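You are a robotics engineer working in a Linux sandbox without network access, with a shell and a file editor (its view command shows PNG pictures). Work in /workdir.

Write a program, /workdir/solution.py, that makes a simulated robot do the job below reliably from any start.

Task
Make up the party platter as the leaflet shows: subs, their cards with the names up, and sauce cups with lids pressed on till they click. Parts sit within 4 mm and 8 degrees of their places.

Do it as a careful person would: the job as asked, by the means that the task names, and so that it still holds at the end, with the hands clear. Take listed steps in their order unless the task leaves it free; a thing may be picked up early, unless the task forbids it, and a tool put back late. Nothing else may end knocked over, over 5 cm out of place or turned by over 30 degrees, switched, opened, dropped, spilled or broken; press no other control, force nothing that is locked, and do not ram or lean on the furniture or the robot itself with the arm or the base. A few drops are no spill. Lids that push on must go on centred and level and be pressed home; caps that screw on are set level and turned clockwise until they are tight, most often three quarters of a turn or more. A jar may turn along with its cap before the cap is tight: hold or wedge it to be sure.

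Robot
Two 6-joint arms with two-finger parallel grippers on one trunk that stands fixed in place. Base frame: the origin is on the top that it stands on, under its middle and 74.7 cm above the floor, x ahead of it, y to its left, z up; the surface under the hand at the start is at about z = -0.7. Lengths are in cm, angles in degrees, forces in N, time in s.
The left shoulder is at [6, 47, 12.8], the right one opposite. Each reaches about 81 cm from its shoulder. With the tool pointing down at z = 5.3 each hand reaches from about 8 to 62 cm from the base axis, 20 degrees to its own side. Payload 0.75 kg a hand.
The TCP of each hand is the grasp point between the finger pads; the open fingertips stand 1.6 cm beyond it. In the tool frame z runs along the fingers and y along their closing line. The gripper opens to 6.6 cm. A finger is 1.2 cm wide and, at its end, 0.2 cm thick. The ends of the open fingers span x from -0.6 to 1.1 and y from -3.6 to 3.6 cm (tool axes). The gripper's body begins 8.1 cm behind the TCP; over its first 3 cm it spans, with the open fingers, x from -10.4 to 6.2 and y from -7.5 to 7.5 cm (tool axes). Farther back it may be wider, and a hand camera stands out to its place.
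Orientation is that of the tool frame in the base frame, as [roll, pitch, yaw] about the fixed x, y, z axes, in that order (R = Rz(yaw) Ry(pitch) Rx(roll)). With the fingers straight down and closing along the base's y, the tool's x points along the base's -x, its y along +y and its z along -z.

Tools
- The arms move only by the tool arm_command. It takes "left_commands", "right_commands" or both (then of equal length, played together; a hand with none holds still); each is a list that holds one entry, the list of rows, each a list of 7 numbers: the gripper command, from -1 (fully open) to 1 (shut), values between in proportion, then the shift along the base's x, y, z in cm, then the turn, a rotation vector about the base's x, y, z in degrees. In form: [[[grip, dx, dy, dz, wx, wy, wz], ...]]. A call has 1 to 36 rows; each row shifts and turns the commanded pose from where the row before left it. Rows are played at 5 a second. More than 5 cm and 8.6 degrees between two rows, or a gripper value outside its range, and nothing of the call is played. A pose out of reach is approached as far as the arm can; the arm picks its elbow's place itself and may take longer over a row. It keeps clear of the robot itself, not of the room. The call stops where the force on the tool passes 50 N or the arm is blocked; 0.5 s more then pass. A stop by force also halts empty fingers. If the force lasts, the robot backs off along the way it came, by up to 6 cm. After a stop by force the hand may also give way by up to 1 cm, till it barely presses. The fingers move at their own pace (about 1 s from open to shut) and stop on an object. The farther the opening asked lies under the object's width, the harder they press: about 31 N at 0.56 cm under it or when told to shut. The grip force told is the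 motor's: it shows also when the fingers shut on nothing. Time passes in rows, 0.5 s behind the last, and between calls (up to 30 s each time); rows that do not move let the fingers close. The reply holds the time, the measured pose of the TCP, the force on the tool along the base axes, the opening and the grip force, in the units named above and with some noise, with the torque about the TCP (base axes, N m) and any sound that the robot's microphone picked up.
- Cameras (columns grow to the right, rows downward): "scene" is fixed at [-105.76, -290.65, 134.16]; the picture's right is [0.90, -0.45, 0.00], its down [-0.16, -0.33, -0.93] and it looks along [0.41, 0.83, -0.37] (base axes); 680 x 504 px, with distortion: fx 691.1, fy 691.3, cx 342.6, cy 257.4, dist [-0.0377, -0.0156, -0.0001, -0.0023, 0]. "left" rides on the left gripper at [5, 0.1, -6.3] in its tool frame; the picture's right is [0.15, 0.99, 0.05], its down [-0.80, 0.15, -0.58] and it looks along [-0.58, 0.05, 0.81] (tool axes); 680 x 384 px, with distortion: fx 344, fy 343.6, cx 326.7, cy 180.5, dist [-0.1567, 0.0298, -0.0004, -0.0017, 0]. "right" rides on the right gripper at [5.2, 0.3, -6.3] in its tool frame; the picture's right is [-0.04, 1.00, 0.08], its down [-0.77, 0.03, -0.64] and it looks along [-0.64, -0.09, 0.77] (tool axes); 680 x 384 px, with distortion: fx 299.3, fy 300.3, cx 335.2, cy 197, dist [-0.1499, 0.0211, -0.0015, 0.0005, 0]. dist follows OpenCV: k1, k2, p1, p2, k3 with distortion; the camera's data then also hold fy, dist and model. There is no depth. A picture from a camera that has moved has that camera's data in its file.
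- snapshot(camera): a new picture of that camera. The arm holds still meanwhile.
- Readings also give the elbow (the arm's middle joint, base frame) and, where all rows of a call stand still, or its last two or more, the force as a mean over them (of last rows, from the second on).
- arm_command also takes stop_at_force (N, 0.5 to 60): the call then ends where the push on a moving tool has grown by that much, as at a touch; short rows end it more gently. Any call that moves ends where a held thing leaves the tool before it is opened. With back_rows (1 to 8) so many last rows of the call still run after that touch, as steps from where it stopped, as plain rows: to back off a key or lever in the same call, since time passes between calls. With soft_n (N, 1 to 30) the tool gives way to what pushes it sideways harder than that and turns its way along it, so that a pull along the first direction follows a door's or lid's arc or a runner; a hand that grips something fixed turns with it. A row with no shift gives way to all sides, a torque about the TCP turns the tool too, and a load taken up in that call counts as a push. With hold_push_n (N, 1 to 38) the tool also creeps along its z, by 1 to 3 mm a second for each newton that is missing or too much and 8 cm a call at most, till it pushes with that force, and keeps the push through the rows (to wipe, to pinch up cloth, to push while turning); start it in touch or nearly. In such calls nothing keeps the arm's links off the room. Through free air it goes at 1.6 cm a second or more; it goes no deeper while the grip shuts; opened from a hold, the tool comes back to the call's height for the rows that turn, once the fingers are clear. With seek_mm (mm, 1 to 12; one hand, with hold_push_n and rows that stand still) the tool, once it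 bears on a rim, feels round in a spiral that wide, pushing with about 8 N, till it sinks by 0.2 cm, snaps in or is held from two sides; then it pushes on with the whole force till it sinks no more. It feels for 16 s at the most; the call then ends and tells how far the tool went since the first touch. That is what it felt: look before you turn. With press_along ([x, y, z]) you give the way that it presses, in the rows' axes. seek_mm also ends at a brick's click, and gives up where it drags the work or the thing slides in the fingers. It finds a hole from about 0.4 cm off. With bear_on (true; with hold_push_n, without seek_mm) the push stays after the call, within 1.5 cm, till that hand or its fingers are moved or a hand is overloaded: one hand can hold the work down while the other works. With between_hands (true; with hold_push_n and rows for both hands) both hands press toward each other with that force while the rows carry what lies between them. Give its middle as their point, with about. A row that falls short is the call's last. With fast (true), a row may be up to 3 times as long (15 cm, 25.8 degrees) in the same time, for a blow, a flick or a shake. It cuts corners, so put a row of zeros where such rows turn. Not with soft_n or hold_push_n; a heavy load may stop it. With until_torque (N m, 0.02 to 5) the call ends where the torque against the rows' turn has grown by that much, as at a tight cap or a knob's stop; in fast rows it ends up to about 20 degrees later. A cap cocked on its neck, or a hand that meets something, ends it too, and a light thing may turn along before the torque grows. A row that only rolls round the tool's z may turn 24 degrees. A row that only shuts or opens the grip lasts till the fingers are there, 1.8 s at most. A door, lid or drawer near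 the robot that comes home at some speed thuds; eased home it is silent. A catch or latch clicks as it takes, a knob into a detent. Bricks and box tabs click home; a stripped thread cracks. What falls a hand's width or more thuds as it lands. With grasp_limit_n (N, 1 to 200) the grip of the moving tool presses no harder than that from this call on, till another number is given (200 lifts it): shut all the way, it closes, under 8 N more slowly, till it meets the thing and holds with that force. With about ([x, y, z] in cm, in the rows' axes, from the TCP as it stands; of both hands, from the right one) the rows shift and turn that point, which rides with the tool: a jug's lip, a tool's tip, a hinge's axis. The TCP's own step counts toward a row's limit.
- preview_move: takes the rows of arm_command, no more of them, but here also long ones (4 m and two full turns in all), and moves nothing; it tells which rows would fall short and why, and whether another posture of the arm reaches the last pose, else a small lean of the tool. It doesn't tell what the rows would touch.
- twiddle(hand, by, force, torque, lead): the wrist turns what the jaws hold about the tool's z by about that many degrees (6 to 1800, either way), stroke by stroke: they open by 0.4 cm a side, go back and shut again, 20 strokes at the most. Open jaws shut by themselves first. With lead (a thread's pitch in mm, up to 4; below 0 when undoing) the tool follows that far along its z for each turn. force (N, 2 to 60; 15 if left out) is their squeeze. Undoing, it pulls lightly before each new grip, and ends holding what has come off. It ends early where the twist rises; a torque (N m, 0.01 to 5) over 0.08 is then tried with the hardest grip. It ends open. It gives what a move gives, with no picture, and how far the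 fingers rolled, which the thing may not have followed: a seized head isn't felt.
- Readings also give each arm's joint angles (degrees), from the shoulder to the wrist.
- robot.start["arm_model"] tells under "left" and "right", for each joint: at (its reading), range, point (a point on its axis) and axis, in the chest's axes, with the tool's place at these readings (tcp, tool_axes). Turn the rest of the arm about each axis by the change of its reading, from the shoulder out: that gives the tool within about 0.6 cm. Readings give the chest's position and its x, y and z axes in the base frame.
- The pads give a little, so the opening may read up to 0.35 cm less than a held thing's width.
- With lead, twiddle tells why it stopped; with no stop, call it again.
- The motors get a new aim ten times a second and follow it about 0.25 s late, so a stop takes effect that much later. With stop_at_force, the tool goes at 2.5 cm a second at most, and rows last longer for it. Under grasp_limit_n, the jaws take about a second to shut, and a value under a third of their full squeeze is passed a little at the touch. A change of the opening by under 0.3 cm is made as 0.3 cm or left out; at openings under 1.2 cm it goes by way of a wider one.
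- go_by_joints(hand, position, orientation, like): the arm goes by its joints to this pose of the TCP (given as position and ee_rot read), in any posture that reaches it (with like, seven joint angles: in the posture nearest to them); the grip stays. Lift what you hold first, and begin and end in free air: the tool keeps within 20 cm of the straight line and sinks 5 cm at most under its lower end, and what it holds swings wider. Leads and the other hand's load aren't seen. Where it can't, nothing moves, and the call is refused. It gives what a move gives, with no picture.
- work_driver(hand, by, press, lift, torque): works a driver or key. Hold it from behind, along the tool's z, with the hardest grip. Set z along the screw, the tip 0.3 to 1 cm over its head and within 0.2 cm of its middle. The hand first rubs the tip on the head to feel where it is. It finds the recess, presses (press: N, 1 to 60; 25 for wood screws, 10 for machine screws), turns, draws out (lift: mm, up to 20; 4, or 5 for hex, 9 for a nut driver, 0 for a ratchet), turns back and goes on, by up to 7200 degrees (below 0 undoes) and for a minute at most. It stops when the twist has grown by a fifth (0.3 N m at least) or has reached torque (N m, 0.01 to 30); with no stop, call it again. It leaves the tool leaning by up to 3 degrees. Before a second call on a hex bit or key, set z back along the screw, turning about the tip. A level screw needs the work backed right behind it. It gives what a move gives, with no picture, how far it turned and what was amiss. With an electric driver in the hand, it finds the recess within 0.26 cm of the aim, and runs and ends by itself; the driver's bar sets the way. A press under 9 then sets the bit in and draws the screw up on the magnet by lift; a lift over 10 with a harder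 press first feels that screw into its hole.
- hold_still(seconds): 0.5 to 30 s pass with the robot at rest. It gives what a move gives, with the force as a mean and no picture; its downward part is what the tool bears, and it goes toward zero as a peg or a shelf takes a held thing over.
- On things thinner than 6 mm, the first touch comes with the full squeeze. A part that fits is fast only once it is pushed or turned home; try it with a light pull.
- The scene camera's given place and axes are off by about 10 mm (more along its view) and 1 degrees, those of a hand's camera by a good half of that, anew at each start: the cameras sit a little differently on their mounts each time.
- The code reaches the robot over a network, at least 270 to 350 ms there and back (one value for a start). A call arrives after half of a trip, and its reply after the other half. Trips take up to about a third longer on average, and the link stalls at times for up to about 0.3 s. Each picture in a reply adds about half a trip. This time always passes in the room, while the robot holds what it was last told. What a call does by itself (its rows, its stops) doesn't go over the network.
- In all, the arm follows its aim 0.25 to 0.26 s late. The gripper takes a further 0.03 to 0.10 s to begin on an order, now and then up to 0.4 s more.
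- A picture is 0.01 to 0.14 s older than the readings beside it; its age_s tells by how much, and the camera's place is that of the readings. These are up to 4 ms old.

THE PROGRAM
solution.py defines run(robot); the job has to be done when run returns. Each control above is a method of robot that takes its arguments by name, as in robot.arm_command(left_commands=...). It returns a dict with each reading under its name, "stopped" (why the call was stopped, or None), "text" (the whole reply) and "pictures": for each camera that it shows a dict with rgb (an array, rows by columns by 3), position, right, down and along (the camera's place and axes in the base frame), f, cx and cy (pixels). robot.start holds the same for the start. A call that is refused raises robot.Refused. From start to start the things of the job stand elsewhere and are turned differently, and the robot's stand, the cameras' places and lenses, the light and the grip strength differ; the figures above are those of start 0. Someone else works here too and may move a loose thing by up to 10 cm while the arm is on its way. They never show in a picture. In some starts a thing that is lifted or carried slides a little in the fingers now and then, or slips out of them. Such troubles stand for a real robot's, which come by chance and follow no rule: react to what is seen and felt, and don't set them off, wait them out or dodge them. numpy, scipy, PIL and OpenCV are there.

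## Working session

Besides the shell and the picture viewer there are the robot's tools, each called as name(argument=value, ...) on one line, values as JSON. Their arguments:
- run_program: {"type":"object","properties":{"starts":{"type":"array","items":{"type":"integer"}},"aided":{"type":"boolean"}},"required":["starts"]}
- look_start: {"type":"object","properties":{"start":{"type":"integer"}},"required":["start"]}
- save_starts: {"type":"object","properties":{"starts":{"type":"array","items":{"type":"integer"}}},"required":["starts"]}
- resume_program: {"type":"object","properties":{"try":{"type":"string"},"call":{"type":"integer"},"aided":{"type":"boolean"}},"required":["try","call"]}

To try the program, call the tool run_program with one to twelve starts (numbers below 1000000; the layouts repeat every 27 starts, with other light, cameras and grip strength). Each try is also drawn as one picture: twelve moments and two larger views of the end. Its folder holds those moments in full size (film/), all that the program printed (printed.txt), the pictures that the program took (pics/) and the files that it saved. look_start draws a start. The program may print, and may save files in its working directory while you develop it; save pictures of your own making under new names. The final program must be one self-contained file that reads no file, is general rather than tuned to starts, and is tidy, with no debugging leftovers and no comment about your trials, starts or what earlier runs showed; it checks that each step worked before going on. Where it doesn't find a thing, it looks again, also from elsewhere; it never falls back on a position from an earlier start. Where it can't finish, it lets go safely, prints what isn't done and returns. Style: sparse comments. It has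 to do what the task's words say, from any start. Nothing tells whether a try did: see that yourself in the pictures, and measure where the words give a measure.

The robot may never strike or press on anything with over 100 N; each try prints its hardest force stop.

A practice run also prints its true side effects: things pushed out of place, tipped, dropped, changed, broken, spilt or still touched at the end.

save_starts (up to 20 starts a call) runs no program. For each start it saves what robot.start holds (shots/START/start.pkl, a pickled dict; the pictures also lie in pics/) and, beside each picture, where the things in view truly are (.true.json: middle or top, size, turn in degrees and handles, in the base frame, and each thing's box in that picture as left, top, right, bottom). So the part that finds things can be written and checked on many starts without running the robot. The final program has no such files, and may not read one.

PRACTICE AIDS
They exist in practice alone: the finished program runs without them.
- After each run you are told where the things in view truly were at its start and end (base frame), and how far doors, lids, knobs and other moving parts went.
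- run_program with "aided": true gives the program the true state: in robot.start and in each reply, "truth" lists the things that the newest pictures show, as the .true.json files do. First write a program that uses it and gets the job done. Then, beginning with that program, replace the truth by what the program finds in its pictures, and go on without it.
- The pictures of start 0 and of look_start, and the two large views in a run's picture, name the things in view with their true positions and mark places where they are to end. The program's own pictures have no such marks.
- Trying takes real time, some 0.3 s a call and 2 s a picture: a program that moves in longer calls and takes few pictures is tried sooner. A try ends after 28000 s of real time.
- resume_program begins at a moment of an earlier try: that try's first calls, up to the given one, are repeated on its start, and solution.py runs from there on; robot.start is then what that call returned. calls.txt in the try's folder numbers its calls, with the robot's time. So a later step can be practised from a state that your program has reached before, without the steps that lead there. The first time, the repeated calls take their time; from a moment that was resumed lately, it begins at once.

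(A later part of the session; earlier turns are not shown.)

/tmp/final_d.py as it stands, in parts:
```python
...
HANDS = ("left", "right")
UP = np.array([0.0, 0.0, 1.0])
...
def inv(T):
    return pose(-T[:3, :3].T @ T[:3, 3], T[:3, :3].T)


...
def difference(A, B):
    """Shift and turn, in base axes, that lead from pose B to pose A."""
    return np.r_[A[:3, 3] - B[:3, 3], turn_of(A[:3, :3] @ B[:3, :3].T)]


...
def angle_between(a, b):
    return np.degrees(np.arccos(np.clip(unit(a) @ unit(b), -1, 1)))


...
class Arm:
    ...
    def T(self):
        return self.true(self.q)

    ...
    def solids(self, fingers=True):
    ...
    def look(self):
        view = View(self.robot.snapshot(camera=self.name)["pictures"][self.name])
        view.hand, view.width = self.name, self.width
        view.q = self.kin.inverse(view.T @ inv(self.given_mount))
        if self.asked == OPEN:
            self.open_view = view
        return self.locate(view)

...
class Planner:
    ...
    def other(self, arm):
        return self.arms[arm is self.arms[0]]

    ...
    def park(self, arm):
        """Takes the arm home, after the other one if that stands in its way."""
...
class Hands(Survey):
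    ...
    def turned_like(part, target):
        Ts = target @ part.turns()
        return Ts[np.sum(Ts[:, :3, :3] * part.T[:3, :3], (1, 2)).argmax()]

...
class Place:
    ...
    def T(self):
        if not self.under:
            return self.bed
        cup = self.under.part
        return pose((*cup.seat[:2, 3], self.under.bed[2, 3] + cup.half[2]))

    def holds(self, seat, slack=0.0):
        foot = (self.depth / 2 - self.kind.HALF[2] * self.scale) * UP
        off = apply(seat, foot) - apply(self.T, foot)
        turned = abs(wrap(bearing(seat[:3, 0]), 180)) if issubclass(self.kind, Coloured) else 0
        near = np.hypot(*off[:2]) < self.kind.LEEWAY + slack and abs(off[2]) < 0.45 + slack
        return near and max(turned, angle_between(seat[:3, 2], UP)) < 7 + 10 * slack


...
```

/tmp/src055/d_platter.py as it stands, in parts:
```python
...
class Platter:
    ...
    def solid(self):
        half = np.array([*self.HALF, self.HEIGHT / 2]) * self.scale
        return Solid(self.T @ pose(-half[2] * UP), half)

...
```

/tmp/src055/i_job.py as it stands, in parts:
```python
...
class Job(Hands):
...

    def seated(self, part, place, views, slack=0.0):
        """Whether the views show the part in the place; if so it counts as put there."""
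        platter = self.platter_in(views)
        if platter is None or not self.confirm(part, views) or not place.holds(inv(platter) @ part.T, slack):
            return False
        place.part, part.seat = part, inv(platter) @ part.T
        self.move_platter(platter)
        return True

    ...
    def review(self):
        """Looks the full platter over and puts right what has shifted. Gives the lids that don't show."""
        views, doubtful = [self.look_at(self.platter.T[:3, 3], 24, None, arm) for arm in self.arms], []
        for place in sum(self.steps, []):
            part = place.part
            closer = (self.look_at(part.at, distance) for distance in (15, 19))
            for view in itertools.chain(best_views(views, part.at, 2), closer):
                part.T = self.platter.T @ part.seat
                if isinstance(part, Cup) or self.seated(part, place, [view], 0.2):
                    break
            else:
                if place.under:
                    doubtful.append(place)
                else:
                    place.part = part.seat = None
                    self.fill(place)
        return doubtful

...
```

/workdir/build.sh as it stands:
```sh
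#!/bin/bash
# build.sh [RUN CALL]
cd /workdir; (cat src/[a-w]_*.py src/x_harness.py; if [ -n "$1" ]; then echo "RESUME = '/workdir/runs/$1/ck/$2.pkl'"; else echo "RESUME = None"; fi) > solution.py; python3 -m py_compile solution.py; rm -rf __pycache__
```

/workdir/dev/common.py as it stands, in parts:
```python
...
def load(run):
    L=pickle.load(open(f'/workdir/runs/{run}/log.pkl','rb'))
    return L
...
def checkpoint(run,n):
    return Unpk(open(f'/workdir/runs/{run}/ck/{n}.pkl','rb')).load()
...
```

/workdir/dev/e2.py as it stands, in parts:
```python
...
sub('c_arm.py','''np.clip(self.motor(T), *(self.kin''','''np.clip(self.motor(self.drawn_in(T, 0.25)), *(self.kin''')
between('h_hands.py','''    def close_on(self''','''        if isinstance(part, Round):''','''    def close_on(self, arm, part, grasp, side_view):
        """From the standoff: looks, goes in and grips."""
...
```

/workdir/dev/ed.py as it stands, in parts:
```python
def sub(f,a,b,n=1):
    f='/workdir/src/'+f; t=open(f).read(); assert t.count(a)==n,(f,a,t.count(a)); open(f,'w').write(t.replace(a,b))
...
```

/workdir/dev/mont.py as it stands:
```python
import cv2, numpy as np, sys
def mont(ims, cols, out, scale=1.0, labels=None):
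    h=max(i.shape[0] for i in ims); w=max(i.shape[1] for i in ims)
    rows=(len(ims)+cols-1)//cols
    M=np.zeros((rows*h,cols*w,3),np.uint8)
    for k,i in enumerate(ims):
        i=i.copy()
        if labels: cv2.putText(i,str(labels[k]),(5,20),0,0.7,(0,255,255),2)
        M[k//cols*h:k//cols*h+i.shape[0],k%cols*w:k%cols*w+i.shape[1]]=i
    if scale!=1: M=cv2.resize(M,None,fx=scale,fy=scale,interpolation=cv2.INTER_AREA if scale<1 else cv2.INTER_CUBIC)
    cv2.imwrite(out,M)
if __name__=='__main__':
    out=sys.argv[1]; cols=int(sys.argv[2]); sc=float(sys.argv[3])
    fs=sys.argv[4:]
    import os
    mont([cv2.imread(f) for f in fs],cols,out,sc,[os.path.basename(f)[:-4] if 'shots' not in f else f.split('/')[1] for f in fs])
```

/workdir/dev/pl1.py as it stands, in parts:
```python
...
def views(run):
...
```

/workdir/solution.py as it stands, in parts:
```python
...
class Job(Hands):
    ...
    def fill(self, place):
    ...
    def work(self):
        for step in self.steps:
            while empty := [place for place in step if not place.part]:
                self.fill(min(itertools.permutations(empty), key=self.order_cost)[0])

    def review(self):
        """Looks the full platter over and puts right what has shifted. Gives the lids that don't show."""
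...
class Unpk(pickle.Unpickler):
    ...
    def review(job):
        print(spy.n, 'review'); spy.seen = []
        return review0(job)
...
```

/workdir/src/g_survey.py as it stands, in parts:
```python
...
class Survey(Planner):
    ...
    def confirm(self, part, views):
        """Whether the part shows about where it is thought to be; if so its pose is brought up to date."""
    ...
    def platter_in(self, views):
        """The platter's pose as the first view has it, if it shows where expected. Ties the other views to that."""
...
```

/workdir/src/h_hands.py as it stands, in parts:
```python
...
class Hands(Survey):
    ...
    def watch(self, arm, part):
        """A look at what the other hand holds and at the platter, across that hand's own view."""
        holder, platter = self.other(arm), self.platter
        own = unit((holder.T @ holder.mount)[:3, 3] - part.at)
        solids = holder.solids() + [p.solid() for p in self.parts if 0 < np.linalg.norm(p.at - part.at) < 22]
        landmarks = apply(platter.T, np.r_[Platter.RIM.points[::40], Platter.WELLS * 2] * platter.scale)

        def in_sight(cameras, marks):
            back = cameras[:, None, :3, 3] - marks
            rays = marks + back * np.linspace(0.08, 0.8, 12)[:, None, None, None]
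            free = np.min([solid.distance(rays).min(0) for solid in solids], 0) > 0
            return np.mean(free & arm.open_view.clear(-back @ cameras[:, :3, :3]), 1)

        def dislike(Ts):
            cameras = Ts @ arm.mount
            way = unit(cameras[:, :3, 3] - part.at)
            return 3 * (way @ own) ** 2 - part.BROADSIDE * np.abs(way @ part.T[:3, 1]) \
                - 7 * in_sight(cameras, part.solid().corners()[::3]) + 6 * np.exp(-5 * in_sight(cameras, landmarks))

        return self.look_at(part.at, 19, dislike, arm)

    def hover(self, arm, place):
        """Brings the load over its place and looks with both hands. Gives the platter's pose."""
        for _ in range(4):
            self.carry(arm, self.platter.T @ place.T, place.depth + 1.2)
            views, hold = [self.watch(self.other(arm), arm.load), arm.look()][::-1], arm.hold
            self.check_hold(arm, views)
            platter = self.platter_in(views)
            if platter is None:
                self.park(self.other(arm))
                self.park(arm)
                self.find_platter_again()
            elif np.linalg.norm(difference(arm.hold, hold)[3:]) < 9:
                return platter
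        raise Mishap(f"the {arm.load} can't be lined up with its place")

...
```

View /tmp/m.png

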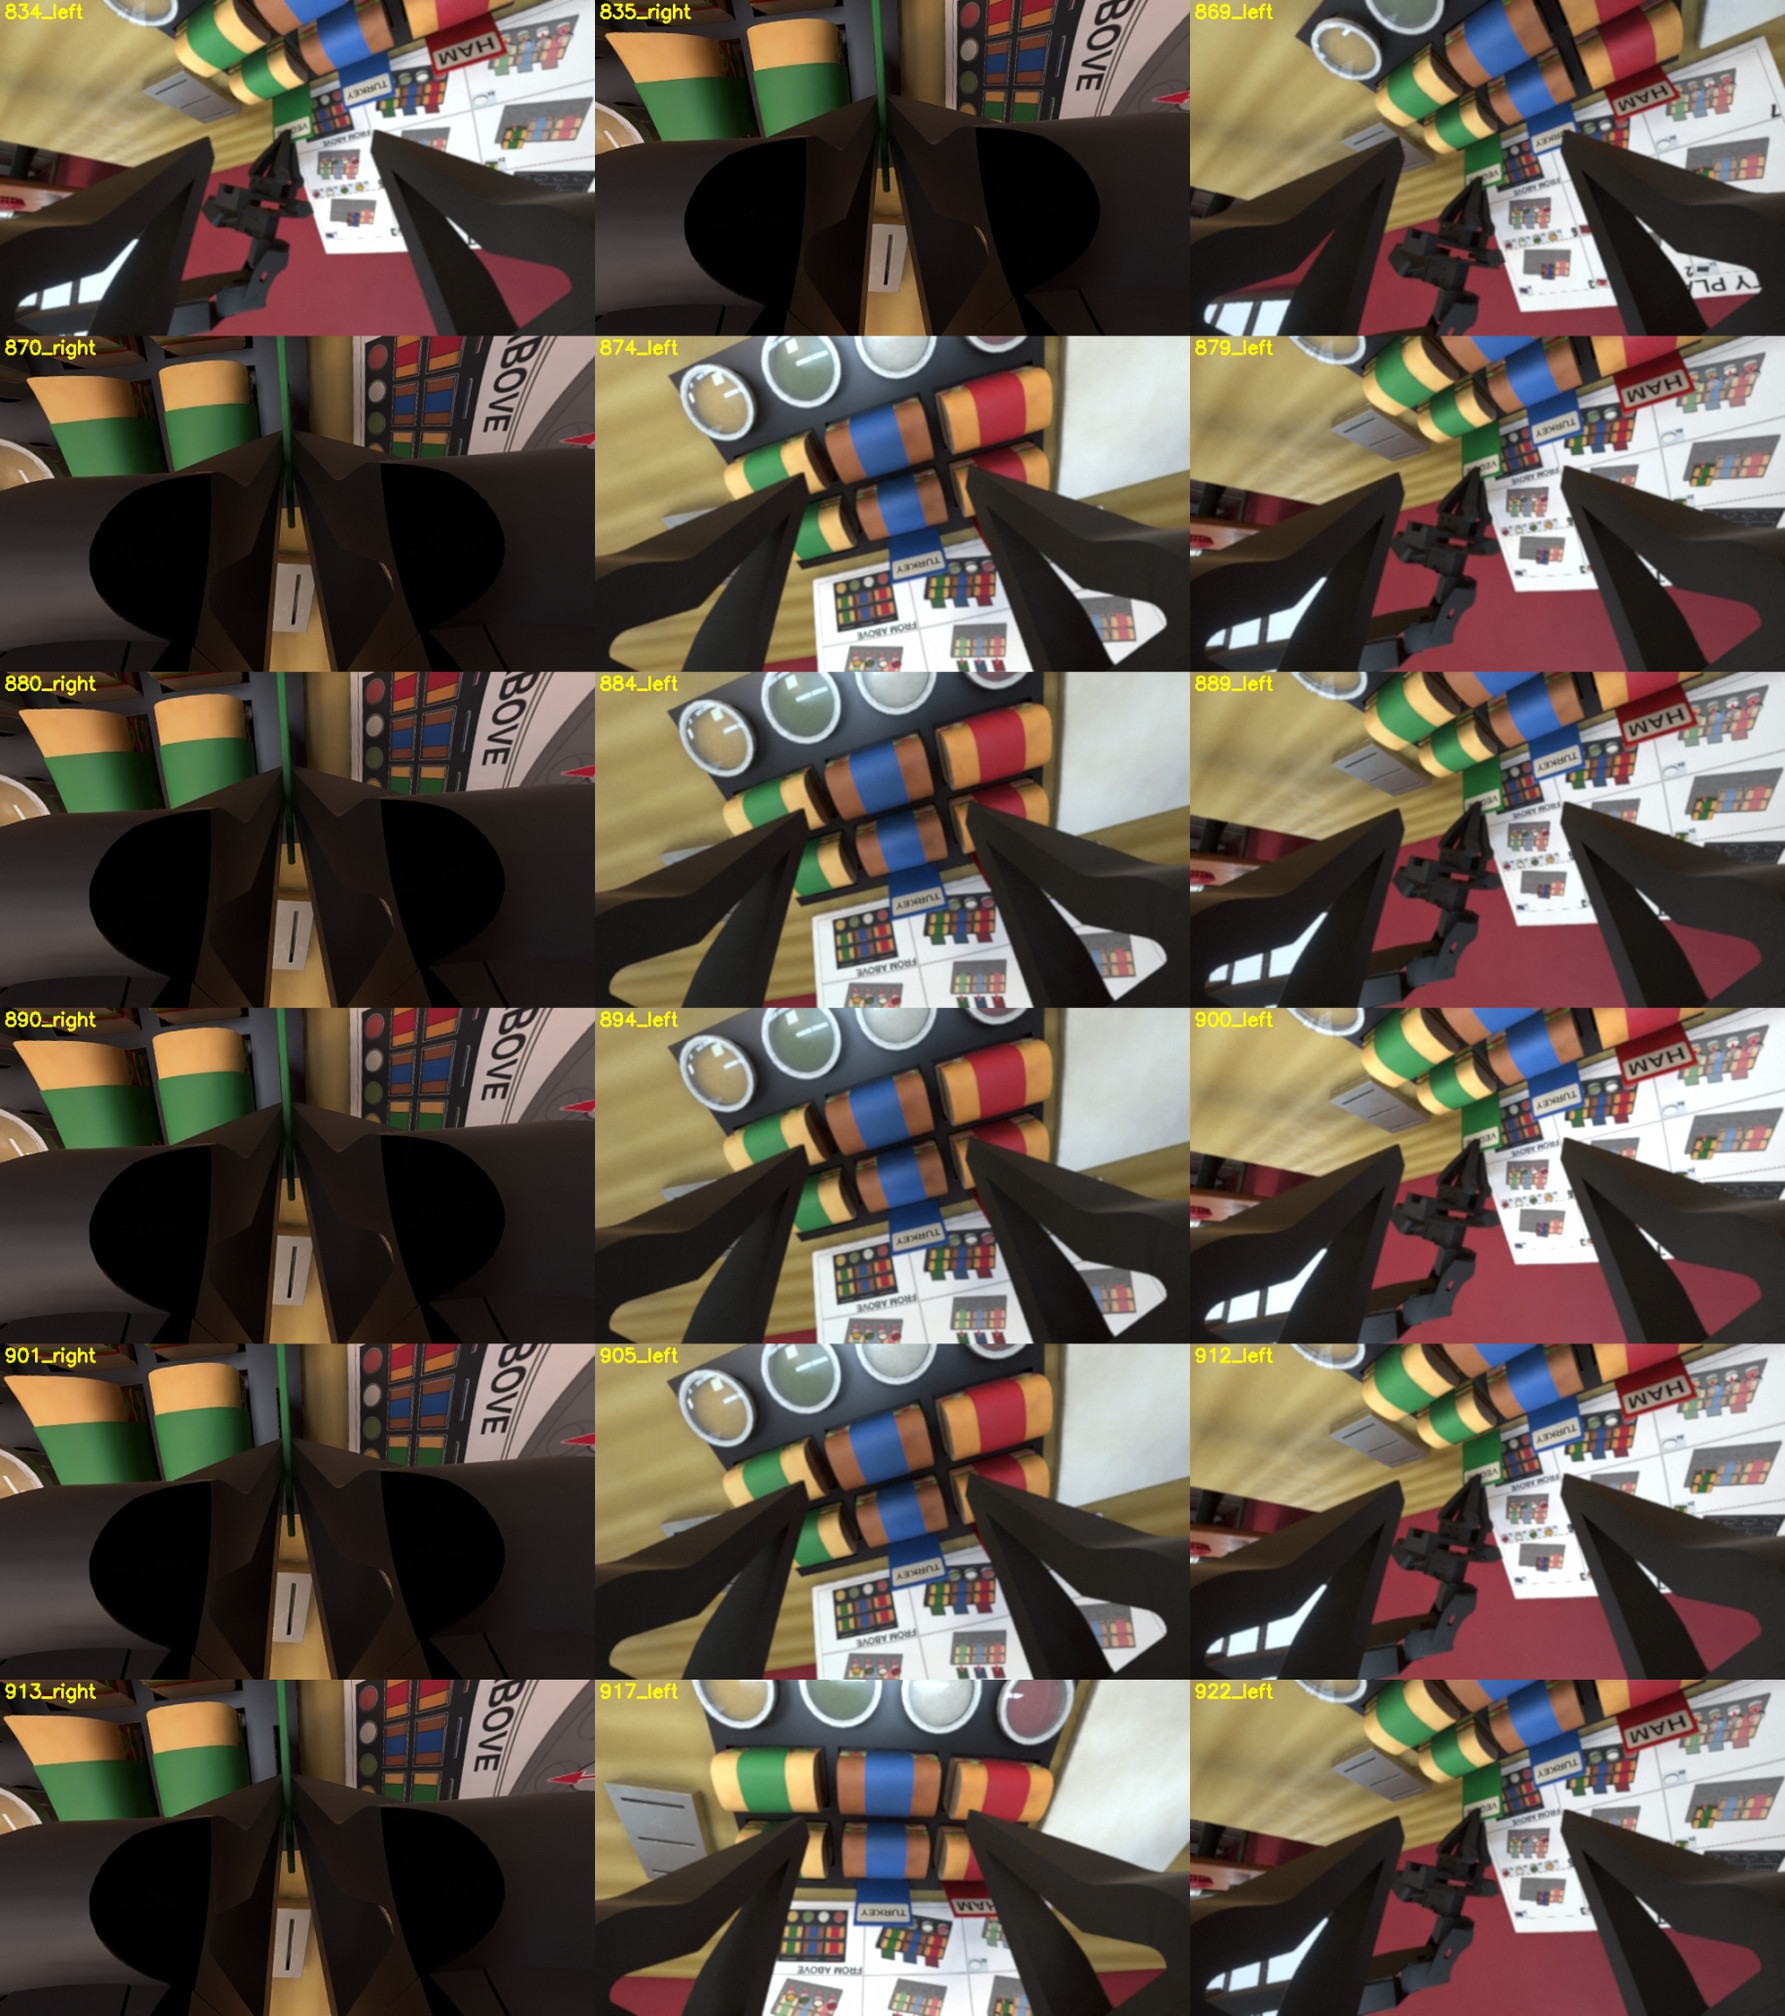

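run_program(starts=[255], aided=true)

```text
start 255: the program ran to its end; ended at 1567 s after 755 calls; force stops 0; side effects: none; picture: runs/061_start255/film.png
truly, at the start (base frame, cm): party platter middle [37.2, 4.8, 0.0], turned -88.0 degrees; ham sub middle [28.9, 36.7, 2.9], turned 84.0 degrees; ham sub middle [43.8, 36.4, 2.9], turned -76.0 degrees; ham card middle [44.3, -20.0, 3.5], turned 84.0 degrees; turkey sub middle [34.6, 28.3, 2.9], turned 77.0 degrees; turkey sub middle [53.2, 38.9, 2.2], turned 63.0 degrees; turkey card middle [49.0, -20.4, 3.5], turned 84.0 degrees; veggie sub middle [25.2, 26.8, 2.9], turned 37.0 degrees; veggie sub middle [14.8, 28.4, 1.7], turned -38.0 degrees; veggie card middle [39.6, -19.5, 3.5], turned 84.0 degrees; marinara sauce cup middle [29.3, -25.5, 0.9], turned -132.0 degrees; garlic sauce cup middle [29.0, -45.5, 0.9], turned -79.0 degrees; pesto sauce cup middle [13.2, -0.8, 0.9], turned -169.0 degrees; honey mustard sauce cup middle [15.9, -13.5, 0.9], turned 70.0 degrees; sauce lid middle [21.9, -37.5, -0.4], turned -86.0 degrees; sauce lid middle [34.7, -32.1, -0.4], turned -89.0 degrees
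truly, at the end (base frame, cm): party platter middle [37.2, 4.8, 0.0], turned -88.0 degrees; ham sub middle [43.0, 15.3, 2.1], turned 92.0 degrees; ham sub middle [35.7, 15.0, 2.1], turned -88.0 degrees; ham card middle [48.1, 15.3, 3.5], turned 92.0 degrees; turkey sub middle [43.1, 5.0, 2.1], turned -88.0 degrees; turkey sub middle [35.9, 4.7, 2.1], turned -88.0 degrees; turkey card middle [48.0, 5.0, 3.5], turned 92.0 degrees; veggie sub middle [43.4, -5.3, 2.1], turned 91.0 degrees; veggie sub middle [36.2, -5.6, 2.1], turned 92.0 degrees; veggie card middle [48.5, -5.3, 3.5], turned -88.0 degrees; marinara sauce cup middle [28.0, 16.1, 1.3], turned 65.0 degrees; garlic sauce cup middle [28.1, 8.1, 1.3], turned -32.0 degrees; pesto sauce cup middle [28.2, 0.7, 1.3], turned -130.0 degrees; honey mustard sauce cup middle [28.6, -7.0, 1.3], turned 33.0 degrees; sauce lid middle [28.6, -7.0, 3.0], turned -16.0 degrees; sauce lid middle [28.1, 8.1, 3.0], turned -57.0 degrees
The platter is made up.
```

```bash
cd /workdir && sed -n '/ review/,$p' runs/061_start255/out.txt | cut -c1-190; grep -n "def vantage" -A32 src/f_plan.py; grep -n "failed_at" src/*.py; grep -n "def best_views" -A12 src/*.py
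```

```text
735 review
741     platter_in  r 6 21 0.95 [-0.   -0.06  0.02  0.   -0.02 -0.  ] | err [0.02 0.01 0.02] yaw -0 tilt 0/0
741     confirm ham sub r 1 41 0.89 [-0.05 -0.09  0.    1.44  1.77  0.3 ] | err [-0.04  0.04  0.  ] yaw 1 tilt 2/0
741     platter_in  r 6 21 0.95 [-0.   -0.    0.02  0.   -0.02  0.  ] | err [0.02 0.01 0.02] yaw -0 tilt 0/0
741     confirm ham sub r 1 41 1.0 [-0.09 -0.03 -0.07  1.12  2.98  0.44] | err [-0.01  0.06 -0.02] yaw 1 tilt 1/0
741     platter_in  r 6 21 0.95 [-0.    0.    0.02  0.   -0.02 -0.  ] | err [0.02 0.01 0.02] yaw -0 tilt 0/0
741     confirm turkey sub r 1 44 1.0 [-0.15 -0.08  0.14  2.02  3.83  0.19] | err [-0.09  0.02  0.16] yaw 0 tilt 3/0
741     platter_in  l 6 22 0.79 [ 0.01 -0.03  0.02  0.03  0.04  0.12] | err [ 0.04 -0.03  0.02] yaw 0 tilt 0/0
741     platter_in  r 6 21 0.95 [ 0.    0.    0.02  0.   -0.02  0.  ] | err [0.02 0.01 0.02] yaw -0 tilt 0/0
741     confirm turkey sub r 1 34 1.0 [-0.09 -0.02  0.11  2.65  2.12  0.6 ] | err [-0.02 -0.02  0.11] yaw 1 tilt 2/0
741     platter_in  l 6 22 0.79 [ 0.01 -0.03  0.02  0.03  0.04  0.12] | err [ 0.03 -0.03  0.02] yaw 0 tilt 0/0
741     platter_in  r 6 21 0.95 [-0.    0.    0.02  0.   -0.02 -0.  ] | err [0.02 0.01 0.02] yaw -0 tilt 0/0
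741     confirm veggie sub r 1 35 1.0 [-0.17  0.    0.28 -0.19  4.79 -0.33] | err [-0.06  0.12  0.25] yaw 0 tilt 5/0
741     platter_in  l 6 22 0.79 [ 0.01 -0.03  0.02  0.03  0.04  0.12] | err [ 0.04 -0.03  0.02] yaw 0 tilt 0/0
743     platter_in  r 6 50 0.98 [-0.04  0.02 -0.01 -0.05  0.01  0.05] | err [-0.01  0.03 -0.01] yaw -0 tilt 0/0
743     confirm veggie sub r 1 38 0.95 [-0.17 -0.26  0.42 -5.87  0.41  0.34] | err [-0.07 -0.27  0.48] yaw 1 tilt 6/0
745     platter_in  r 6 47 0.98 [-0.   -0.03 -0.01 -0.04  0.01  0.1 ] | err [ 0.02 -0.02 -0.01] yaw 0 tilt 0/0
745     confirm veggie sub r 1 36 0.9 [-0.02 -0.06  0.13 -0.65  0.67  0.38] | err [ 0.07 -0.08  0.19] yaw 1 tilt 1/0
745     platter_in  r 6 21 0.95 [ 0.    0.03  0.02  0.   -0.02 -0.09] | err [0.02 0.01 0.02] yaw -0 tilt 0/0
745     confirm ham card r 1 73 0.97 [ 0.18  0.15 -0.1  -0.09 -1.22  0.52] | err [ 0.14  0.18 -0.12] yaw 0 tilt 1/2
745     platter_in  l 6 23 0.79 [ 0.01 -0.03  0.02  0.04  0.05  0.08] | err [ 0.03 -0.03  0.02] yaw 0 tilt 0/0
745     platter_in  r 6 21 0.95 [-0.    0.    0.02  0.   -0.02 -0.  ] | err [0.02 0.01 0.02] yaw -0 tilt 0/0
745     confirm turkey card r 1 39 0.97 [ 0.04 -0.09  0.02  0.43 -0.24  1.05] | err [0.05 0.04 0.02] yaw 1 tilt 6/5
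745     platter_in  r 6 21 0.95 [-0.   -0.    0.02  0.   -0.02  0.  ] | err [0.02 0.01 0.02] yaw -0 tilt 0/0
745     confirm veggie card r 1 63 0.97 [-0.07  0.    0.06 -0.49 -1.   -0.46] | err [0.13 0.15 0.07] yaw -1 tilt 2/0
745     platter_in  l 6 23 0.79 [ 0.01 -0.03  0.02  0.04  0.05  0.09] | err [ 0.03 -0.03  0.02] yaw 0 tilt 0/0
748     platter_in  l 6 54 0.86 [-0.02 -0.02  0.04 -0.09  0.01 -0.03] | err [ 0.01 -0.01  0.04] yaw -0 tilt 0/0
748     confirm sauce lid l 2 52 0.54 [-0.03  0.04 -0.02 -0.05 -0.06  0.  ] 
750     platter_in  l 6 53 0.95 [ 0.01 -0.1   0.01 -0.02 -0.01  0.03] | err [ 0.04 -0.09  0.01] yaw -0 tilt 0/0
750     confirm sauce lid l 1 45 0.94 [-0.05  0.03  0.01  0.02  0.    0.  ] 
750     platter_in  l 6 22 0.81 [-0.01  0.06  0.02  0.05  0.05  0.02] | err [ 0.03 -0.03  0.02] yaw -0 tilt 0/0
750     platter_in  r 6 19 0.95 [-0.01  0.1   0.02  0.   -0.02 -0.03] | err [0.02 0.01 0.02] yaw -0 tilt 0/0
750     confirm sauce lid r 1 41 0.98 [-0.02 -0.   -0.11 -0.34 -0.19 -0.  ] | err [ 0.02 -0.07  0.1 ] yaw -0 tilt 0/0
750     platter_in  l 6 23 0.79 [ 0.01 -0.03  0.02  0.04  0.05  0.08] | err [ 0.03 -0.03  0.02] yaw 0 tilt 0/0
750     platter_in  r 6 21 0.95 [-0.    0.    0.02  0.   -0.02 -0.  ] | err [0.02 0.01 0.02] yaw -0 tilt 0/0
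750     confirm sauce lid r 1 16 1.0 [-0.04 -0.21  0.01  0.    0.02 -0.  ] 
752     platter_in  l 6 36 1.0 [-0.01 -0.    0.05  0.01 -0.04  0.19] | err [0.01 0.01 0.05] yaw 0 tilt 0/0
752     confirm sauce lid l 2 49 0.51 [-0.09 -0.07 -0.03 -0.07  0.08  0.  ] 
754     platter_in  l 6 47 0.98 [ 0.   -0.02  0.02  0.03 -0.03  0.14] | err [ 0.03 -0.01  0.02] yaw 0 tilt 0/0
754     confirm sauce lid l 1 47 0.98 [-0.11 -0.07 -0.01 -0.01  0.07 -0.  ] 
754     platter_in  l 6 24 0.83 [ 0.01 -0.01  0.02  0.04  0.05 -0.07] | err [ 0.03 -0.03  0.02] yaw 0 tilt 0/0
754     confirm sauce lid l 1 47 0.98 [-0.07  0.14 -0.31  0.33 -0.05  0.  ] | err [ 0.09 -0.01 -0.11] yaw -0 tilt 0/0
The platter is made up.
DONE 755 1567.0 1422 59
FINAL su1.2 su1.1 su1.5 su0.7 su2.2 su1.5 ca2.2 ca3.4/t5 ca2.8 cu0.9 cu2.7 cu2.6 cu1.6 li79.9 li2.7 li74.9 li1.6
174:    def vantage(self, arm, point, distance, dislike=None):
175-        """A pose from which the hand's camera shows the point. dislike gives further costs of poses."""
176-        ahead, mate = bearing(point - arm.kin.shoulder), self.other(arm)
177-        options = np.array(list(itertools.product((1, 1.35, 1.8, 2.3), (1.6, -0.6), range(-160, 161, 20), range(-45, 55, 14))))
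178-        Ts = np.array([arm.aimed_at(point, distance * farther, downward(ahead + yaw, pitch), x)
179-                       for farther, x, yaw, pitch in options])
180-        cost = self.strain(arm, Ts, margin=2.0) / 3 + 3 * options[:, 0] + 0.8 * (options[:, 1] < 0)
181-        Ts, cost = Ts[cost < 40], cost[cost < 40]
182-        if not len(Ts):
183-            return self.home(arm)
184-        # Either hand has to be able to rise past the other.
185-        room = [gaps(*arm.spheres(shifted(Ts, by)), mate.solids()).min(1) + np.linalg.norm(by) / 10
186-                for by in [5 * mate.T[:3, 2], *np.outer(range(-8, 17, 4), UP)]]
187-        cost += np.exp(5 - 1.3 * np.min(room, 0)) + np.abs(arm.motor(Ts) - arm.q).max(1) / 300
188-        return Ts[np.argmin(cost + (dislike(Ts) if dislike else 0))] if cost.min() < 40 else self.home(arm)
189-
190-    @staticmethod
191-    def home(arm):
192-        return arm.spot(-4, 22, 22, 0, -20)
193-
194-    def park(self, arm):
195-        """Takes the arm home, after the other one if that stands in its way."""
196-        if np.linalg.norm(difference(arm.T, self.home(arm))) > 8:
197-            mate, risk = self.other(arm), self.way(arm, self.home(arm))[0]
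198-            if risk > 12 and np.linalg.norm((arm.T - mate.T)[:2, 3]) < 25 and self.way(mate, self.home(mate))[0] < risk / 2:
199-                self.travel(mate, self.home(mate))
200-            self.travel(arm, self.home(arm))
src/f_plan.py:45:        self.failed_at, self.reserved = [], []
src/f_plan.py:85:                + sum(1.5 * np.exp(-np.sum(((Ts - T) / [0.3, 0.3, 0.3, 10]) ** 2, (1, 2))) for T in self.failed_at)
src/i_job.py:72:        if on_platter and self.seated(part, place, [side_view], 0.01 * len(self.failed_at)):
src/i_job.py:143:                self.failed_at += [arm.T for arm in self.arms]
src/i_job.py:145:                return self.failed_at.clear()
src/e_parts.py:59:def best_views(views, point, count):
src/e_parts.py-60-    """The views that show the place round a point largest and most nearly whole."""
src/e_parts.py-61-    ring = Edges.circle(point, 3.0, 8).points
src/e_parts.py-62-    worth = [v.sees(ring).mean() ** 3 * v.f[0] * (v.T[2, 3] - point[2]) ** 0.5
src/e_parts.py-63-             / np.linalg.norm(v.T[:3, 3] - point) ** 1.5 if v.T[2, 3] > point[2] else 0 for v in views]
src/e_parts.py-64-    return [views[k] for k in np.argsort(worth)[::-1][:count] if worth[k] >= 0.15 * max(worth)]
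src/e_parts.py-65-
src/e_parts.py-66-
src/e_parts.py-67-class Solid:
src/e_parts.py-68-    """A box, to keep the hands off, with its upright edges rounded."""
src/e_parts.py-69-
src/e_parts.py-70-    def __init__(self, T, half, rounding=0.0):
src/e_parts.py-71-        self.T, self.half, self.rounding = T, np.array(half, float), rounding
```

```bash
cd /workdir && grep -n "^class Card" -A120 src/e_parts.py | sed -n 1,135p; cat dev/common.py; ls dev
```

```text
305:class Card(Coloured):
306-    HALF, LABEL, LEEWAY, TILT = (3.13, 0.125, 3.95), (2.79, 1.06, 3.6), 0.7, 9
307-    LOOSE, REACHES = (1, 1, 0.5, 3, 3, 15), (8, 6, 4)
308-    SQUEEZE, STANDOFF, BROADSIDE, PLAY = 200, 3.4, 6, (0.5, 0.5, 0.3, 2, 2, 5)
309-    # Two hands fit on a card only where they lean well apart.
310-    LEANS = np.arange(-45, 46, 9)
311-    GIVING, TAKING = np.where(abs(LEANS) > 40, 0, np.inf), np.where(abs(LEANS) > 30, 0, np.inf)
312-
313-    def grasps(self):
314-        return np.array([pinch((-lean / 27 * self.scale, 0, self.half[2] - 1.3), downward(0, lean), 0.8)
315-                         for lean in self.LEANS])
316-
317-    def rests(self):
318-        return [[(self.half[2] + 0.45, rot_z(yaw)) for yaw in range(first, first + 60, 12)] for first in (0, 60, 120)] \
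319-            + [[(self.half[1], rot_z(yaw) @ rot_x(90)) for yaw in range(0, 360, 24)]]
320-
321-    def faces(self):
322-        return [self.T, self.T @ pose(R=rot_y(180))]
323-
324-    def sways(self):
325-        return [backed(backed(self.T, self.half[2]) @ pose(R=rot_x(lean)), -self.half[2]) for lean in (0, 4, -4)]
326-
327-    def leading_in(self, Ts, grasps):
328-        corners = [pose(self.half * (side, 0, -1)) for side in (-1, 1)]
329-        tips = np.array([at @ pose(R=rot_y(side * self.TILT)) @ inv(at) for side, at in zip((-1, 1), corners)])
330-        return [Ts, Ts @ np.linalg.inv(grasps) @ tips[(grasps[..., 0, 3] > 0) * 1] @ grasps]
331-
332-    def share_of_rack(self):
333-        return Solid(self.T @ pose((0.4 - self.half[2]) * UP), np.array([4.3, 2.2, 0.85]) * self.scale)
334-
335-    def patches(self):
336-        points = np.array(list(itertools.product((-4, -2.2, 0, 2.2, 4), (-0.125, 0.125), (-0.6, 0.5, 1.7, 3.0, 3.8))))
337-        coloured = (np.abs(points[:, 0]) < 3) & ((points[:, 2] < self.LABEL[1]) | (points[:, 2] > self.LABEL[2]))
338-        return points, np.sign(points) * [0, 1, 0], coloured
339-
340-    def model_in_grip(self, axis, width):
341-        return lambda view, eye: self.model(view, eye, -4)
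342-
343-    def clamped(self, hold):
344-        normal = hold[:3, 1] * np.sign(hold[1, 1])
345-        return moved(hold, np.r_[0, -hold[1, 3], 0, turn_between(normal, np.array([0, 1, 0]))])
346-
347-    def model(self, view, eye, lowest=-2.7):
348-        eye = eye / self.scale
349-        front, density = np.sign(eye[1]) * self.HALF[1], 4 if eye @ eye > 250 else 10
350-        rim = upright_frame(self.HALF[0], -self.HALF[2], self.HALF[2], 0, density)
351-        rim, label = rim[rim.points[:, 2] > lowest], upright_frame(*self.LABEL, front, density)
352-        near = rim.facing(eye) > 0
353-        rim = Edges(rim.points + np.where(near, -front, front)[:, None] * [0, 1, 0], rim.along, -rim.bright)
354-        if abs(unit(eye)[1]) < 0.15:
355-            # Seen edge on: both sides of the near edges, and the far end of the top.
356-            label, end = label[label.facing(eye) > 0], -np.sign(eye[0])
357-            label.points[:, 1] *= 1.1
358-            parts = [Edges(rim.points, rim.along, (0, front, 0))[near], Edges(label.points, label.along, (0, -front, 0)),
359-                     Edges([(end * self.HALF[0], 0, self.HALF[2])] * 4, (0, 1, 0), (-end, 0, 0))]
360-        else:
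361-            parts = [rim, label]
362-        return [(Edges.join(parts).scaled(self.scale), view.layer(tinted, self.flavour), 25, "tint")]
363-
364-
365-class Round(Part):
366-    """A part that is found by its white rim, given by radius, height and width."""
367-
368-    ALIKE, SQUEEZE, BROADSIDE, PLAY = 15, 4.5, 0, (0.6, 0.6, 0.2, 0.5, 0.5, 0.01)
369-
370-    def solid(self):
371-        return Solid(self.T, self.half, self.half[0])
372-
373-    @property
374-    def mark(self):
375-        return apply(self.T, self.RIM[1] * self.scale * UP)
376-
377-    @property
378-    def tipped(self):
379-        return self.T[2, 2] < 0.75
380-
381-    def white_inside(self):
382-        return False
383-
384-    def model(self, view, eye):
385-        radius, height, width = np.array(self.RIM) * self.scale
386-        outer, middle, inner = (Edges.circle((0, 0, height), radius + k * width / 2, 48, -1 if k > 0 else 1) for k in (1, 0, -1))
387-        apart = middle.facing(eye) < (-0.25 if self.white_inside() else 1)
388-        if width * view.f[0] * eye[2] / (eye @ eye) > 5.5:
389-            return [(Edges.join([outer, inner[apart]]), view.layer(pale), 5 + view.grain, "step")]
390-        return [(middle[apart], view.layer(pale), 3 + view.grain, "line"), (outer[~apart], view.layer(pale), 8, "step")]
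391-
392-    @classmethod
393-    def search(cls, views, scale, table, within, flavour, fallen):
394-        pitch, level = 0.2, table + (cls.HALF[2] + cls.RIM[1]) * scale
395-        around = level_grid((-3.6, 3.7), (-3.6, 3.7), 0, pitch)
396-        off = (np.linalg.norm(around, axis=2) - cls.RIM[0] * scale) / 0.22
397-        ring, disc = -off * np.exp(-off ** 2 / 2), -np.exp(-(off - 0.5) ** 2 / 2)
398-        kernels = [unit(around) * (profile / np.abs(profile).sum())[..., None] for profile in (ring, disc)[:1 + (cls is Cup)]]
399-        seeds = []
400-        for view in views:
401-            x, y, _ = view.T[:3, 3] + 15 * view.T[:3, 2]
402-            grid = level_grid((x - 30, x + 30), (y - 30, y + 30), level, pitch)
403-            tone = cv2.GaussianBlur(sample(view.layer(pale), view.project(grid)), (0, 0), 0.7)
404-            slope = np.array(np.gradient(tone)) * view.sees(grid)
405-            slope /= np.hypot(*slope) + 2.5
406-            score = np.max([sum(cv2.filter2D(slope[k], -1, kernel[..., k]) for k in (0, 1)) for kernel in kernels], 0)
407-            peaks = (score > 0.15) & (score == cv2.dilate(score, np.ones((15, 15))))
408-            seeds += [seed for seed in zip(score[peaks], grid[peaks]) if within(seed[1])]
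409-        tried, found = [], []
410-        for _, point in sorted(seeds, key=lambda seed: -seed[0]):
411-            claimed = any(np.linalg.norm(point - part.at) < 5 for part in found if part.fit.share > 0.9)
412-            if len(tried) < (30 if fallen else 100) and not claimed and all(np.linalg.norm(point - p) > 0.6 for p in tried):
413-                tried.append(point)
414-                part = cls(pose(point - cls.RIM[1] * scale * UP), scale, flavour)
415-                if part.home_in(best_views(views, point, 5), fallen) > 0.55 and abs(part.at[2] - table - part.half[2]) < 1.2:
416-                    found.append(part)
417-        return found
418-
419-    def home_in(self, views, fallen):
420-        self.colour = self.inside(views)
421-        if fallen:
422-            Ts = [self.T @ nudge((0, 0, 0, *lean)) for lean in [(0, 0, 0)] + [25 * heading(a) for a in range(0, 360, 72)]]
423-            self.fit = max((fit_edges(views, self.model, T, (1, 1, 1, 12, 12, 0.01), (12, 8, 5, 4)) for T in Ts),
424-                           key=lambda fit: fit.merit)
425-        else:
import sys, pickle, glob, json, os
sys.path.insert(0,'/workdir/dev')
from mont import mont
for _f in sorted(glob.glob('/workdir/src/[a-w]_*.py')):
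    exec(compile(open(_f).read(),_f,'exec'))
np.set_printoptions(precision=2,suppress=True,linewidth=200)
def load(run):
    L=pickle.load(open(f'/workdir/runs/{run}/log.pkl','rb'))
    return L
def bgr(rgb): return np.ascontiguousarray(rgb[...,::-1])
def Tcam(c): return pose(c['position'],Rotation.from_matrix(np.c_[c['right'],c['down'],c['along']]).as_matrix())
def Tread(r,h): return pose(r[h+'_position'],Rotation.from_euler('xyz',r[h+'_ee_rot'],degrees=True).as_matrix())
def proj(c,T,P):
    Q=apply(inv(T),P); x=Q[...,0]/Q[...,2]; y=Q[...,1]/Q[...,2]
    k1,k2,p1,p2,k3=c['dist']; r2=x*x+y*y; g=1+k1*r2+k2*r2*r2
    return np.stack([(x*g+2*p1*x*y+p2*(r2+2*x*x))*c['f']+c['cx'],(y*g+p1*(r2+2*y*y)+2*p2*x*y)*c['fy']+c['cy']],-1)
class _R: pass
def world(run):
    L=load(run); r=_R(); r.start=L['start']
    arms=[Arm(r,h) for h in HANDS]
    for a,e in zip(arms,L['errors']): a.set_errors(e)
    views=[]
    for d in L['views']:
        v=View.__new__(View); v.__dict__.update(d); v.layers={}; v.grey=as_bytes(v.rgb.astype(np.float32).mean(2)); v.free=np.ones(v.grey.shape,np.uint8)
        arms[HANDS.index(v.hand)].locate(v); views.append(v)
    return L,arms,views,Platter(*L['platter'])
def runs(p): return sorted((os.path.basename(d) for d in glob.glob(f'/workdir/runs/{p}_start*')),key=lambda s:int(s.split('start')[1]))
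def truths(L,pl):
    tp=[t for t in L['truth'] if 'platter' in t['name']][0]
    off=pl.T[:3,3]-tp['centre']-np.array([0,0,pl.HEIGHT*pl.scale/2])
    return [dict(t,c=np.array(t['centre'])+off) for t in L['truth']]
def draw(im,v,model,T,col=(0,255,255),k=1):
    for e,*_ in model(v,apply(inv(T),v.T[:3,3])):
        P=apply(T,e.points)
        for p in v.project(P)[v.sees(P)]: cv2.circle(im,tuple(np.round(((p+.5)*k-.5)*8).astype(int)),10,col,-1,cv2.LINE_AA,3)
class Unpk(pickle.Unpickler):
    def persistent_load(s, n): return None if n == 'spy' else globals()[n]
def picture_of(run, n, cache={}):
    if run not in cache:
        cache[run]={}
        for h in HANDS:
            shots=[int(l.split()[0]) for l in open(f'/workdir/runs/{run}/log.txt') if l.split()[1]=='snapshot' and h in l]
            files=sorted(glob.glob(f'/workdir/runs/{run}/pics/*_{h}.png'),key=lambda f:int(os.path.basename(f).split('_')[0]))
            cache[run].update(zip(shots,files[-len(shots):]))
    return np.ascontiguousarray(cv2.imread(cache[run][n])[...,::-1])
def records(run):
    f=open(f'/workdir/runs/{run}/rec.pkl','rb'); seen={}
    while True:
        try: r=Unpk(f).load()
        except EOFError: return
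        if r['name']=='platter_in': seen.setdefault(r['n'],r['fit'].T)
        r['P']=seen.get(r['n']); r['run']=run
        yield r
def views_of(r):
    out=[]
    for d in r['views']:
        v=View.__new__(View); v.__dict__.update(d); v.rgb=picture_of(r['run'],v.n); v.layers={}; v.grey=as_bytes(v.rgb.astype(np.float32).mean(2)); v.free=cv2.imdecode(d['free'],0); out.append(v)
    return out
def checkpoint(run,n):
    return Unpk(open(f'/workdir/runs/{run}/ck/{n}.pkl','rb')).load()
def moves(run):
    f=open(f'/workdir/runs/{run}/moves.pkl','rb')
    while True:
        try: yield pickle.load(f)
        except EOFError: return
def view_at(job,run,n,cache={}):
    if run not in cache:
        cache[run]={}
        for h in HANDS:
            shots=[int(l.split()[0]) for l in open(f'/workdir/runs/{run}/log.txt') if l.split()[1]=='snapshot' and h in l]
            files=sorted(glob.glob(f'/workdir/runs/{run}/pics/*_{h}.png'),key=lambda f:int(os.path.basename(f).split('_')[0]))
            cache[run].update(zip(shots,files[-len(shots):]))
    if n not in cache[run]: return None
    f=cache[run][n]; h=f[:-4].split('_')[-1]; j=json.load(open(f[:-3]+'json')); j['rgb']=cv2.imread(f)[...,::-1]
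    arm=job.arms[HANDS.index(h)]; r=_R(); r.snapshot=lambda camera:{'pictures':{h:j}}; arm.robot=r; arm.width=6.45
    v=arm.look(); v.n=n; return v
bias.py
cal.pkl
ch.py
chk.py
clr.py
col1.py
common.py
cover.py
crops.py
cs.py
det1.py
e1.py
e2.py
e3.py
ed.py
exp_drop.py
exp_drop2.py
exp_fill.py
exp_grip.py
exp_slip.py
fg1.py
fg2.py
fits2.pkl
flip.py
gr.py
gr2.py
lay.py
leaf1.py
leaf2.py
lg.py
meas.py
mont.py
o.sh
ortho.py
ov.py
pk.py
pl1.py
pl2.py
pl3.py
pl4.py
plan1.py
replay.py
sag.py
sag2.py
shape.py
shape2.py
stock.py
sub1.py
sub2.py
sub3.py
sum.sh
t.py
t1.py
t10.py
t11.py
t2.py
t3.py
t4.py
t5.py
t6.py
t7.py
t8.py
t9.py
tip.py
tip2.py
tip3.py
tip4.py
tr.py
```

```bash
cd /workdir/dev && ls ../runs/061_start255/ck | sort -n | tail -2 && cat > rv.py <<'E'
from common import *
ck=sorted(int(os.path.basename(f)[:-4]) for f in glob.glob('/workdir/runs/061_start255/ck/*.pkl'))[-1]
job,steps,n=checkpoint('061_start255',ck)
def vw(name):
    f=f'/workdir/runs/060_start255/pics/{name}.png'; h=name.split('_')[1]; j=json.load(open(f[:-3]+'json')); j['rgb']=cv2.imread(f)[...,::-1]
    arm=job.arms[HANDS.index(h)]; r=type('R',(),{})(); r.snapshot=lambda camera:{'pictures':{h:j}}; arm.robot=r; arm.width=6.45
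    return arm.look()
place=[p for p in sum(steps,[]) if str(p)=='veggie card'][0]; part=place.part
f0=fit_edges; L=[]
import common
def fe(*a,**k):
    f=f0(*a,**k); L.append(f); return f
common.fit_edges=fe
for name in ('804_left','807_right','809_right','815_right','817_right','820_right'):
    v=vw(name); part.T=job.platter.T@part.seat
    P=job.platter_in([v]); pf=L[-1]; ok=job.confirm(part,[v]); Q=job.platter.T if P is None else P
    s=inv(Q)@part.T
    print(name,'platter',P is not None,pf.hits,pf.tried,'card',ok,round(L[-1].share,2),difference(s,job.turned_like(part,Q@place.T)*0+inv(Q)@job.turned_like(part,Q@place.T)),'tilt',round(angle_between(s[:3,2],UP),1),place.holds(s,0.2),place.holds(s))
E
python3 rv.py
```

```text
663.pkl
698.pkl
804_left platter False 17 19 card False 0.89 [ 0.1   0.04 -0.04  1.35 -0.13 -0.07] tilt 1.4 True True
807_right platter True 22 24 card True 0.97 [-0.    0.08 -0.03  2.04 -0.43 -0.34] tilt 2.1 True True
809_right platter True 24 24 card True 1.0 [ 0.08  0.08 -0.04  1.91  1.21  1.41] tilt 2.3 True True
815_right platter False 8 12 card True 0.95 [ 0.    0.07 -0.04  0.51  0.   -0.  ] tilt 0.5 True True
817_right platter False 12 16 card True 0.96 [ 0.03  0.07 -0.14  0.15 -0.24 -0.17] tilt 0.3 True True
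820_right platter True 109 115 card True 1.0 [-0.    0.29 -0.29  2.85  0.01 -0.32] tilt 2.8 True True
```

```bash
cd /workdir/dev && python3 - <<'E'
from ed import *
sub('i_job.py', '''    def seated(self, part, place, views, slack=0.0):
        """Whether the views show the part in the place; if so it counts as put there."""
        platter = self.platter_in(views)
        if platter is None or''', '''    def seated(self, part, place, views, slack=0.0, assumed=None):
        """Whether the views show the part in the place; if so it counts as put there.
        Where they show too little of the platter, its pose may be assumed."""
        if (platter := self.platter_in(views)) is None:
            platter = assumed
        if platter is None or''')
sub('i_job.py', "self.seated(part, place, [view], 0.2):", "self.seated(part, place, [view], 0.2, self.platter.T):")
sub('h_hands.py', '''        solids = holder.solids() + [p.solid() for p in self.parts if 0 < np.linalg.norm(p.at - part.at) < 22]
''', '''        solids = holder.solids() + [p.solid() for p in self.parts
                                    if p.seat is not None or 0 < np.linalg.norm(p.at - part.at) < 22]
''')
sub('h_hands.py', '''            return 3 * (way @ own) ** 2 - part.BROADSIDE * np.abs(way @ part.T[:3, 1]) \\
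''', '''            tried = sum(1.5 * np.exp(-np.sum((Ts - T)[:, :3, 3] ** 2, 1) / 50) for T in self.failed_at)
            return tried + 3 * (way @ own) ** 2 - part.BROADSIDE * np.abs(way @ part.T[:3, 1]) \\
''')
sub('h_hands.py', '''            if platter is None:
                self.park(self.other(arm))
''', '''            if platter is None:
                self.failed_at.append(views[1].tool)
                self.park(self.other(arm))
''')
E
cat exp_fill.py; grep -c find_platter_again ../runs/05*_start*/out.txt 2>/dev/null | grep -v ':0'; ls ../runs/05*_start*/out.txt | wc -l; grep -n "^class Platter" -A50 ../src/d_platter.py; grep -n "def without" -A16 ../src/b_vision.py
```

```text
def EXP(job, spy):
    for k in ORDER:
        place = job.steps[4 + k][0]
        try:
            job.find_again([p for p in job.parts if p.flavour == place.flavour][0]); job.fill(place)
        except Failure as e: print('FAILURE', e)
9
5:class Platter:
6-    """Its frame lies in the middle of its top, with y towards the card slots. Sizes are for scale 1."""
7-
8-    HALF, HEIGHT, DEPTH = (16.0, 12.63), 1.78, 1.265
9-    POCKETS = [[(x, y, 0) for y in (6.093, -1.265)] for x in (-10.32, 0, 10.32)]
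10-    SLOTS = [(x, 11.167, 0) for x in (-10.32, 0, 10.32)]
11-    WELLS = [(7.79 * k, -8.948, 0) for k in (-1.5, -0.5, 0.5, 1.5)]
12-    RIM = Edges.rectangle((0, 0, 0), HALF, 10)
13-    FOOT = Edges.rectangle((0, 0, -HEIGHT), HALF, 10)
14-    HOLLOWS = Edges.join([Edges.rectangle(c, (4.584, 3.005), 10) for c in sum(POCKETS, [])]
15-                         + [Edges.circle(c, 2.577, 96) for c in WELLS])
16-    SLITS = Edges.join([Edges.rectangle(c, (3.25, 0.172), 7) for c in SLOTS])
17-
18-    def __init__(self, T, scale):
19-        self.T, self.scale, self.loads = T, scale, []
20-
21-    @property
22-    def table(self):
23-        return self.T[2, 3] - self.HEIGHT * self.scale
24-
25-    def solid(self):
26-        half = np.array([*self.HALF, self.HEIGHT / 2]) * self.scale
27-        return Solid(self.T @ pose(-half[2] * UP), half)
28-
29-    def thinned(self, edges, eye):
30-        """The edges at this scale, with fewer points the farther they are and none behind what it bears."""
31-        edges = edges.scaled(self.scale)
32-        every = np.clip(np.linalg.norm(edges.points - eye, axis=1) // 7, 1, 4)
33-        edges = edges[np.arange(len(edges)) % every == 0]
34-        rays = edges.points + (eye - edges.points) * np.array([0.1, 1.2, 2.4, 3.4, 5, 6.4])[:, None, None] / max(eye[2], 7)
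35-        return edges[np.all([load.distance(rays).min(0) > 0.2 for load in self.loads], 0)] if self.loads else edges
36-
37-    def outline(self, view, eye):
38-        rim, foot = self.thinned(self.RIM, eye), self.thinned(self.FOOT, eye)
39-        return [(Edges.join([rim[rim.facing(eye) < 0], foot[foot.facing(eye) > 0]]), view.layer(not_black), 12, "step")]
40-
41-    def model(self, view, eye):
42-        rim, hollows, slits = (self.thinned(e, eye) for e in (self.RIM, self.HOLLOWS, self.SLITS))
43-        return [(Edges.join([rim[rim.facing(eye) < 0], hollows[hollows.facing(eye) < -0.12], slits]),
44-                 view.grey, 1 + 1.5 * view.grain, "step")]
45-
46-    def with_foot(self, view, eye):
47-        foot = self.thinned(self.FOOT, eye)
48-        return self.model(view, eye) + [(foot[foot.facing(eye) > 0], view.grey, 6, "step")]
49-
50-    def lock(self, view, T, spread=(2, 2, 1.5, 3, 3, 5), tries=8):
51-        """Fits the platter in a view from a rough guess of its pose."""
52-        best = fit_edges([view], self.model, T, spread, (14, 9, 6, 4, 3))
53-        random = np.random.default_rng(0)
54-        for k in range(tries):
55-            if best.share > 0.9:
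81:    def without(self, hulls):
82-        """The same view with what these convex bodies hide left out."""
83-        view = copy.copy(self)
84-        for corners in hulls:
85-            view.hide(apply(inv(self.T), corners), 4, np.min)
86-        return view
87-
88-    def probe(self, image, points):
89-        """The image's values at the points, and which of the points are in sight."""
90-        P = apply(inv(self.T), points).astype(np.float32)
91-        px = self.lens(P)
92-        return sample(image, px), self.clear(P, px)
93-
94-
95-def sample(image, px):
96-    px = np.asarray(px, np.float32)
97-    flat = px.reshape(len(px), -1, 2)
```

```bash
cd /workdir && cat > dev/exp_redo.py <<'E'

def EXP(job, spy):
    job.work(); job.review()
    seated0 = Job.seated
    for place in job.steps[3][::-1]:
        skip = [1]
        Job.seated = lambda s, *a, **k: False if skip and skip.pop() else seated0(s, *a, **k)
        place.part.seat = None; place.part = None
        job.fill(place)
    Job.seated = seated0
    job.review()
E
./build.sh 061_start255 698 && cat dev/exp_redo.py >> solution.py
```

```text
(no output)
```

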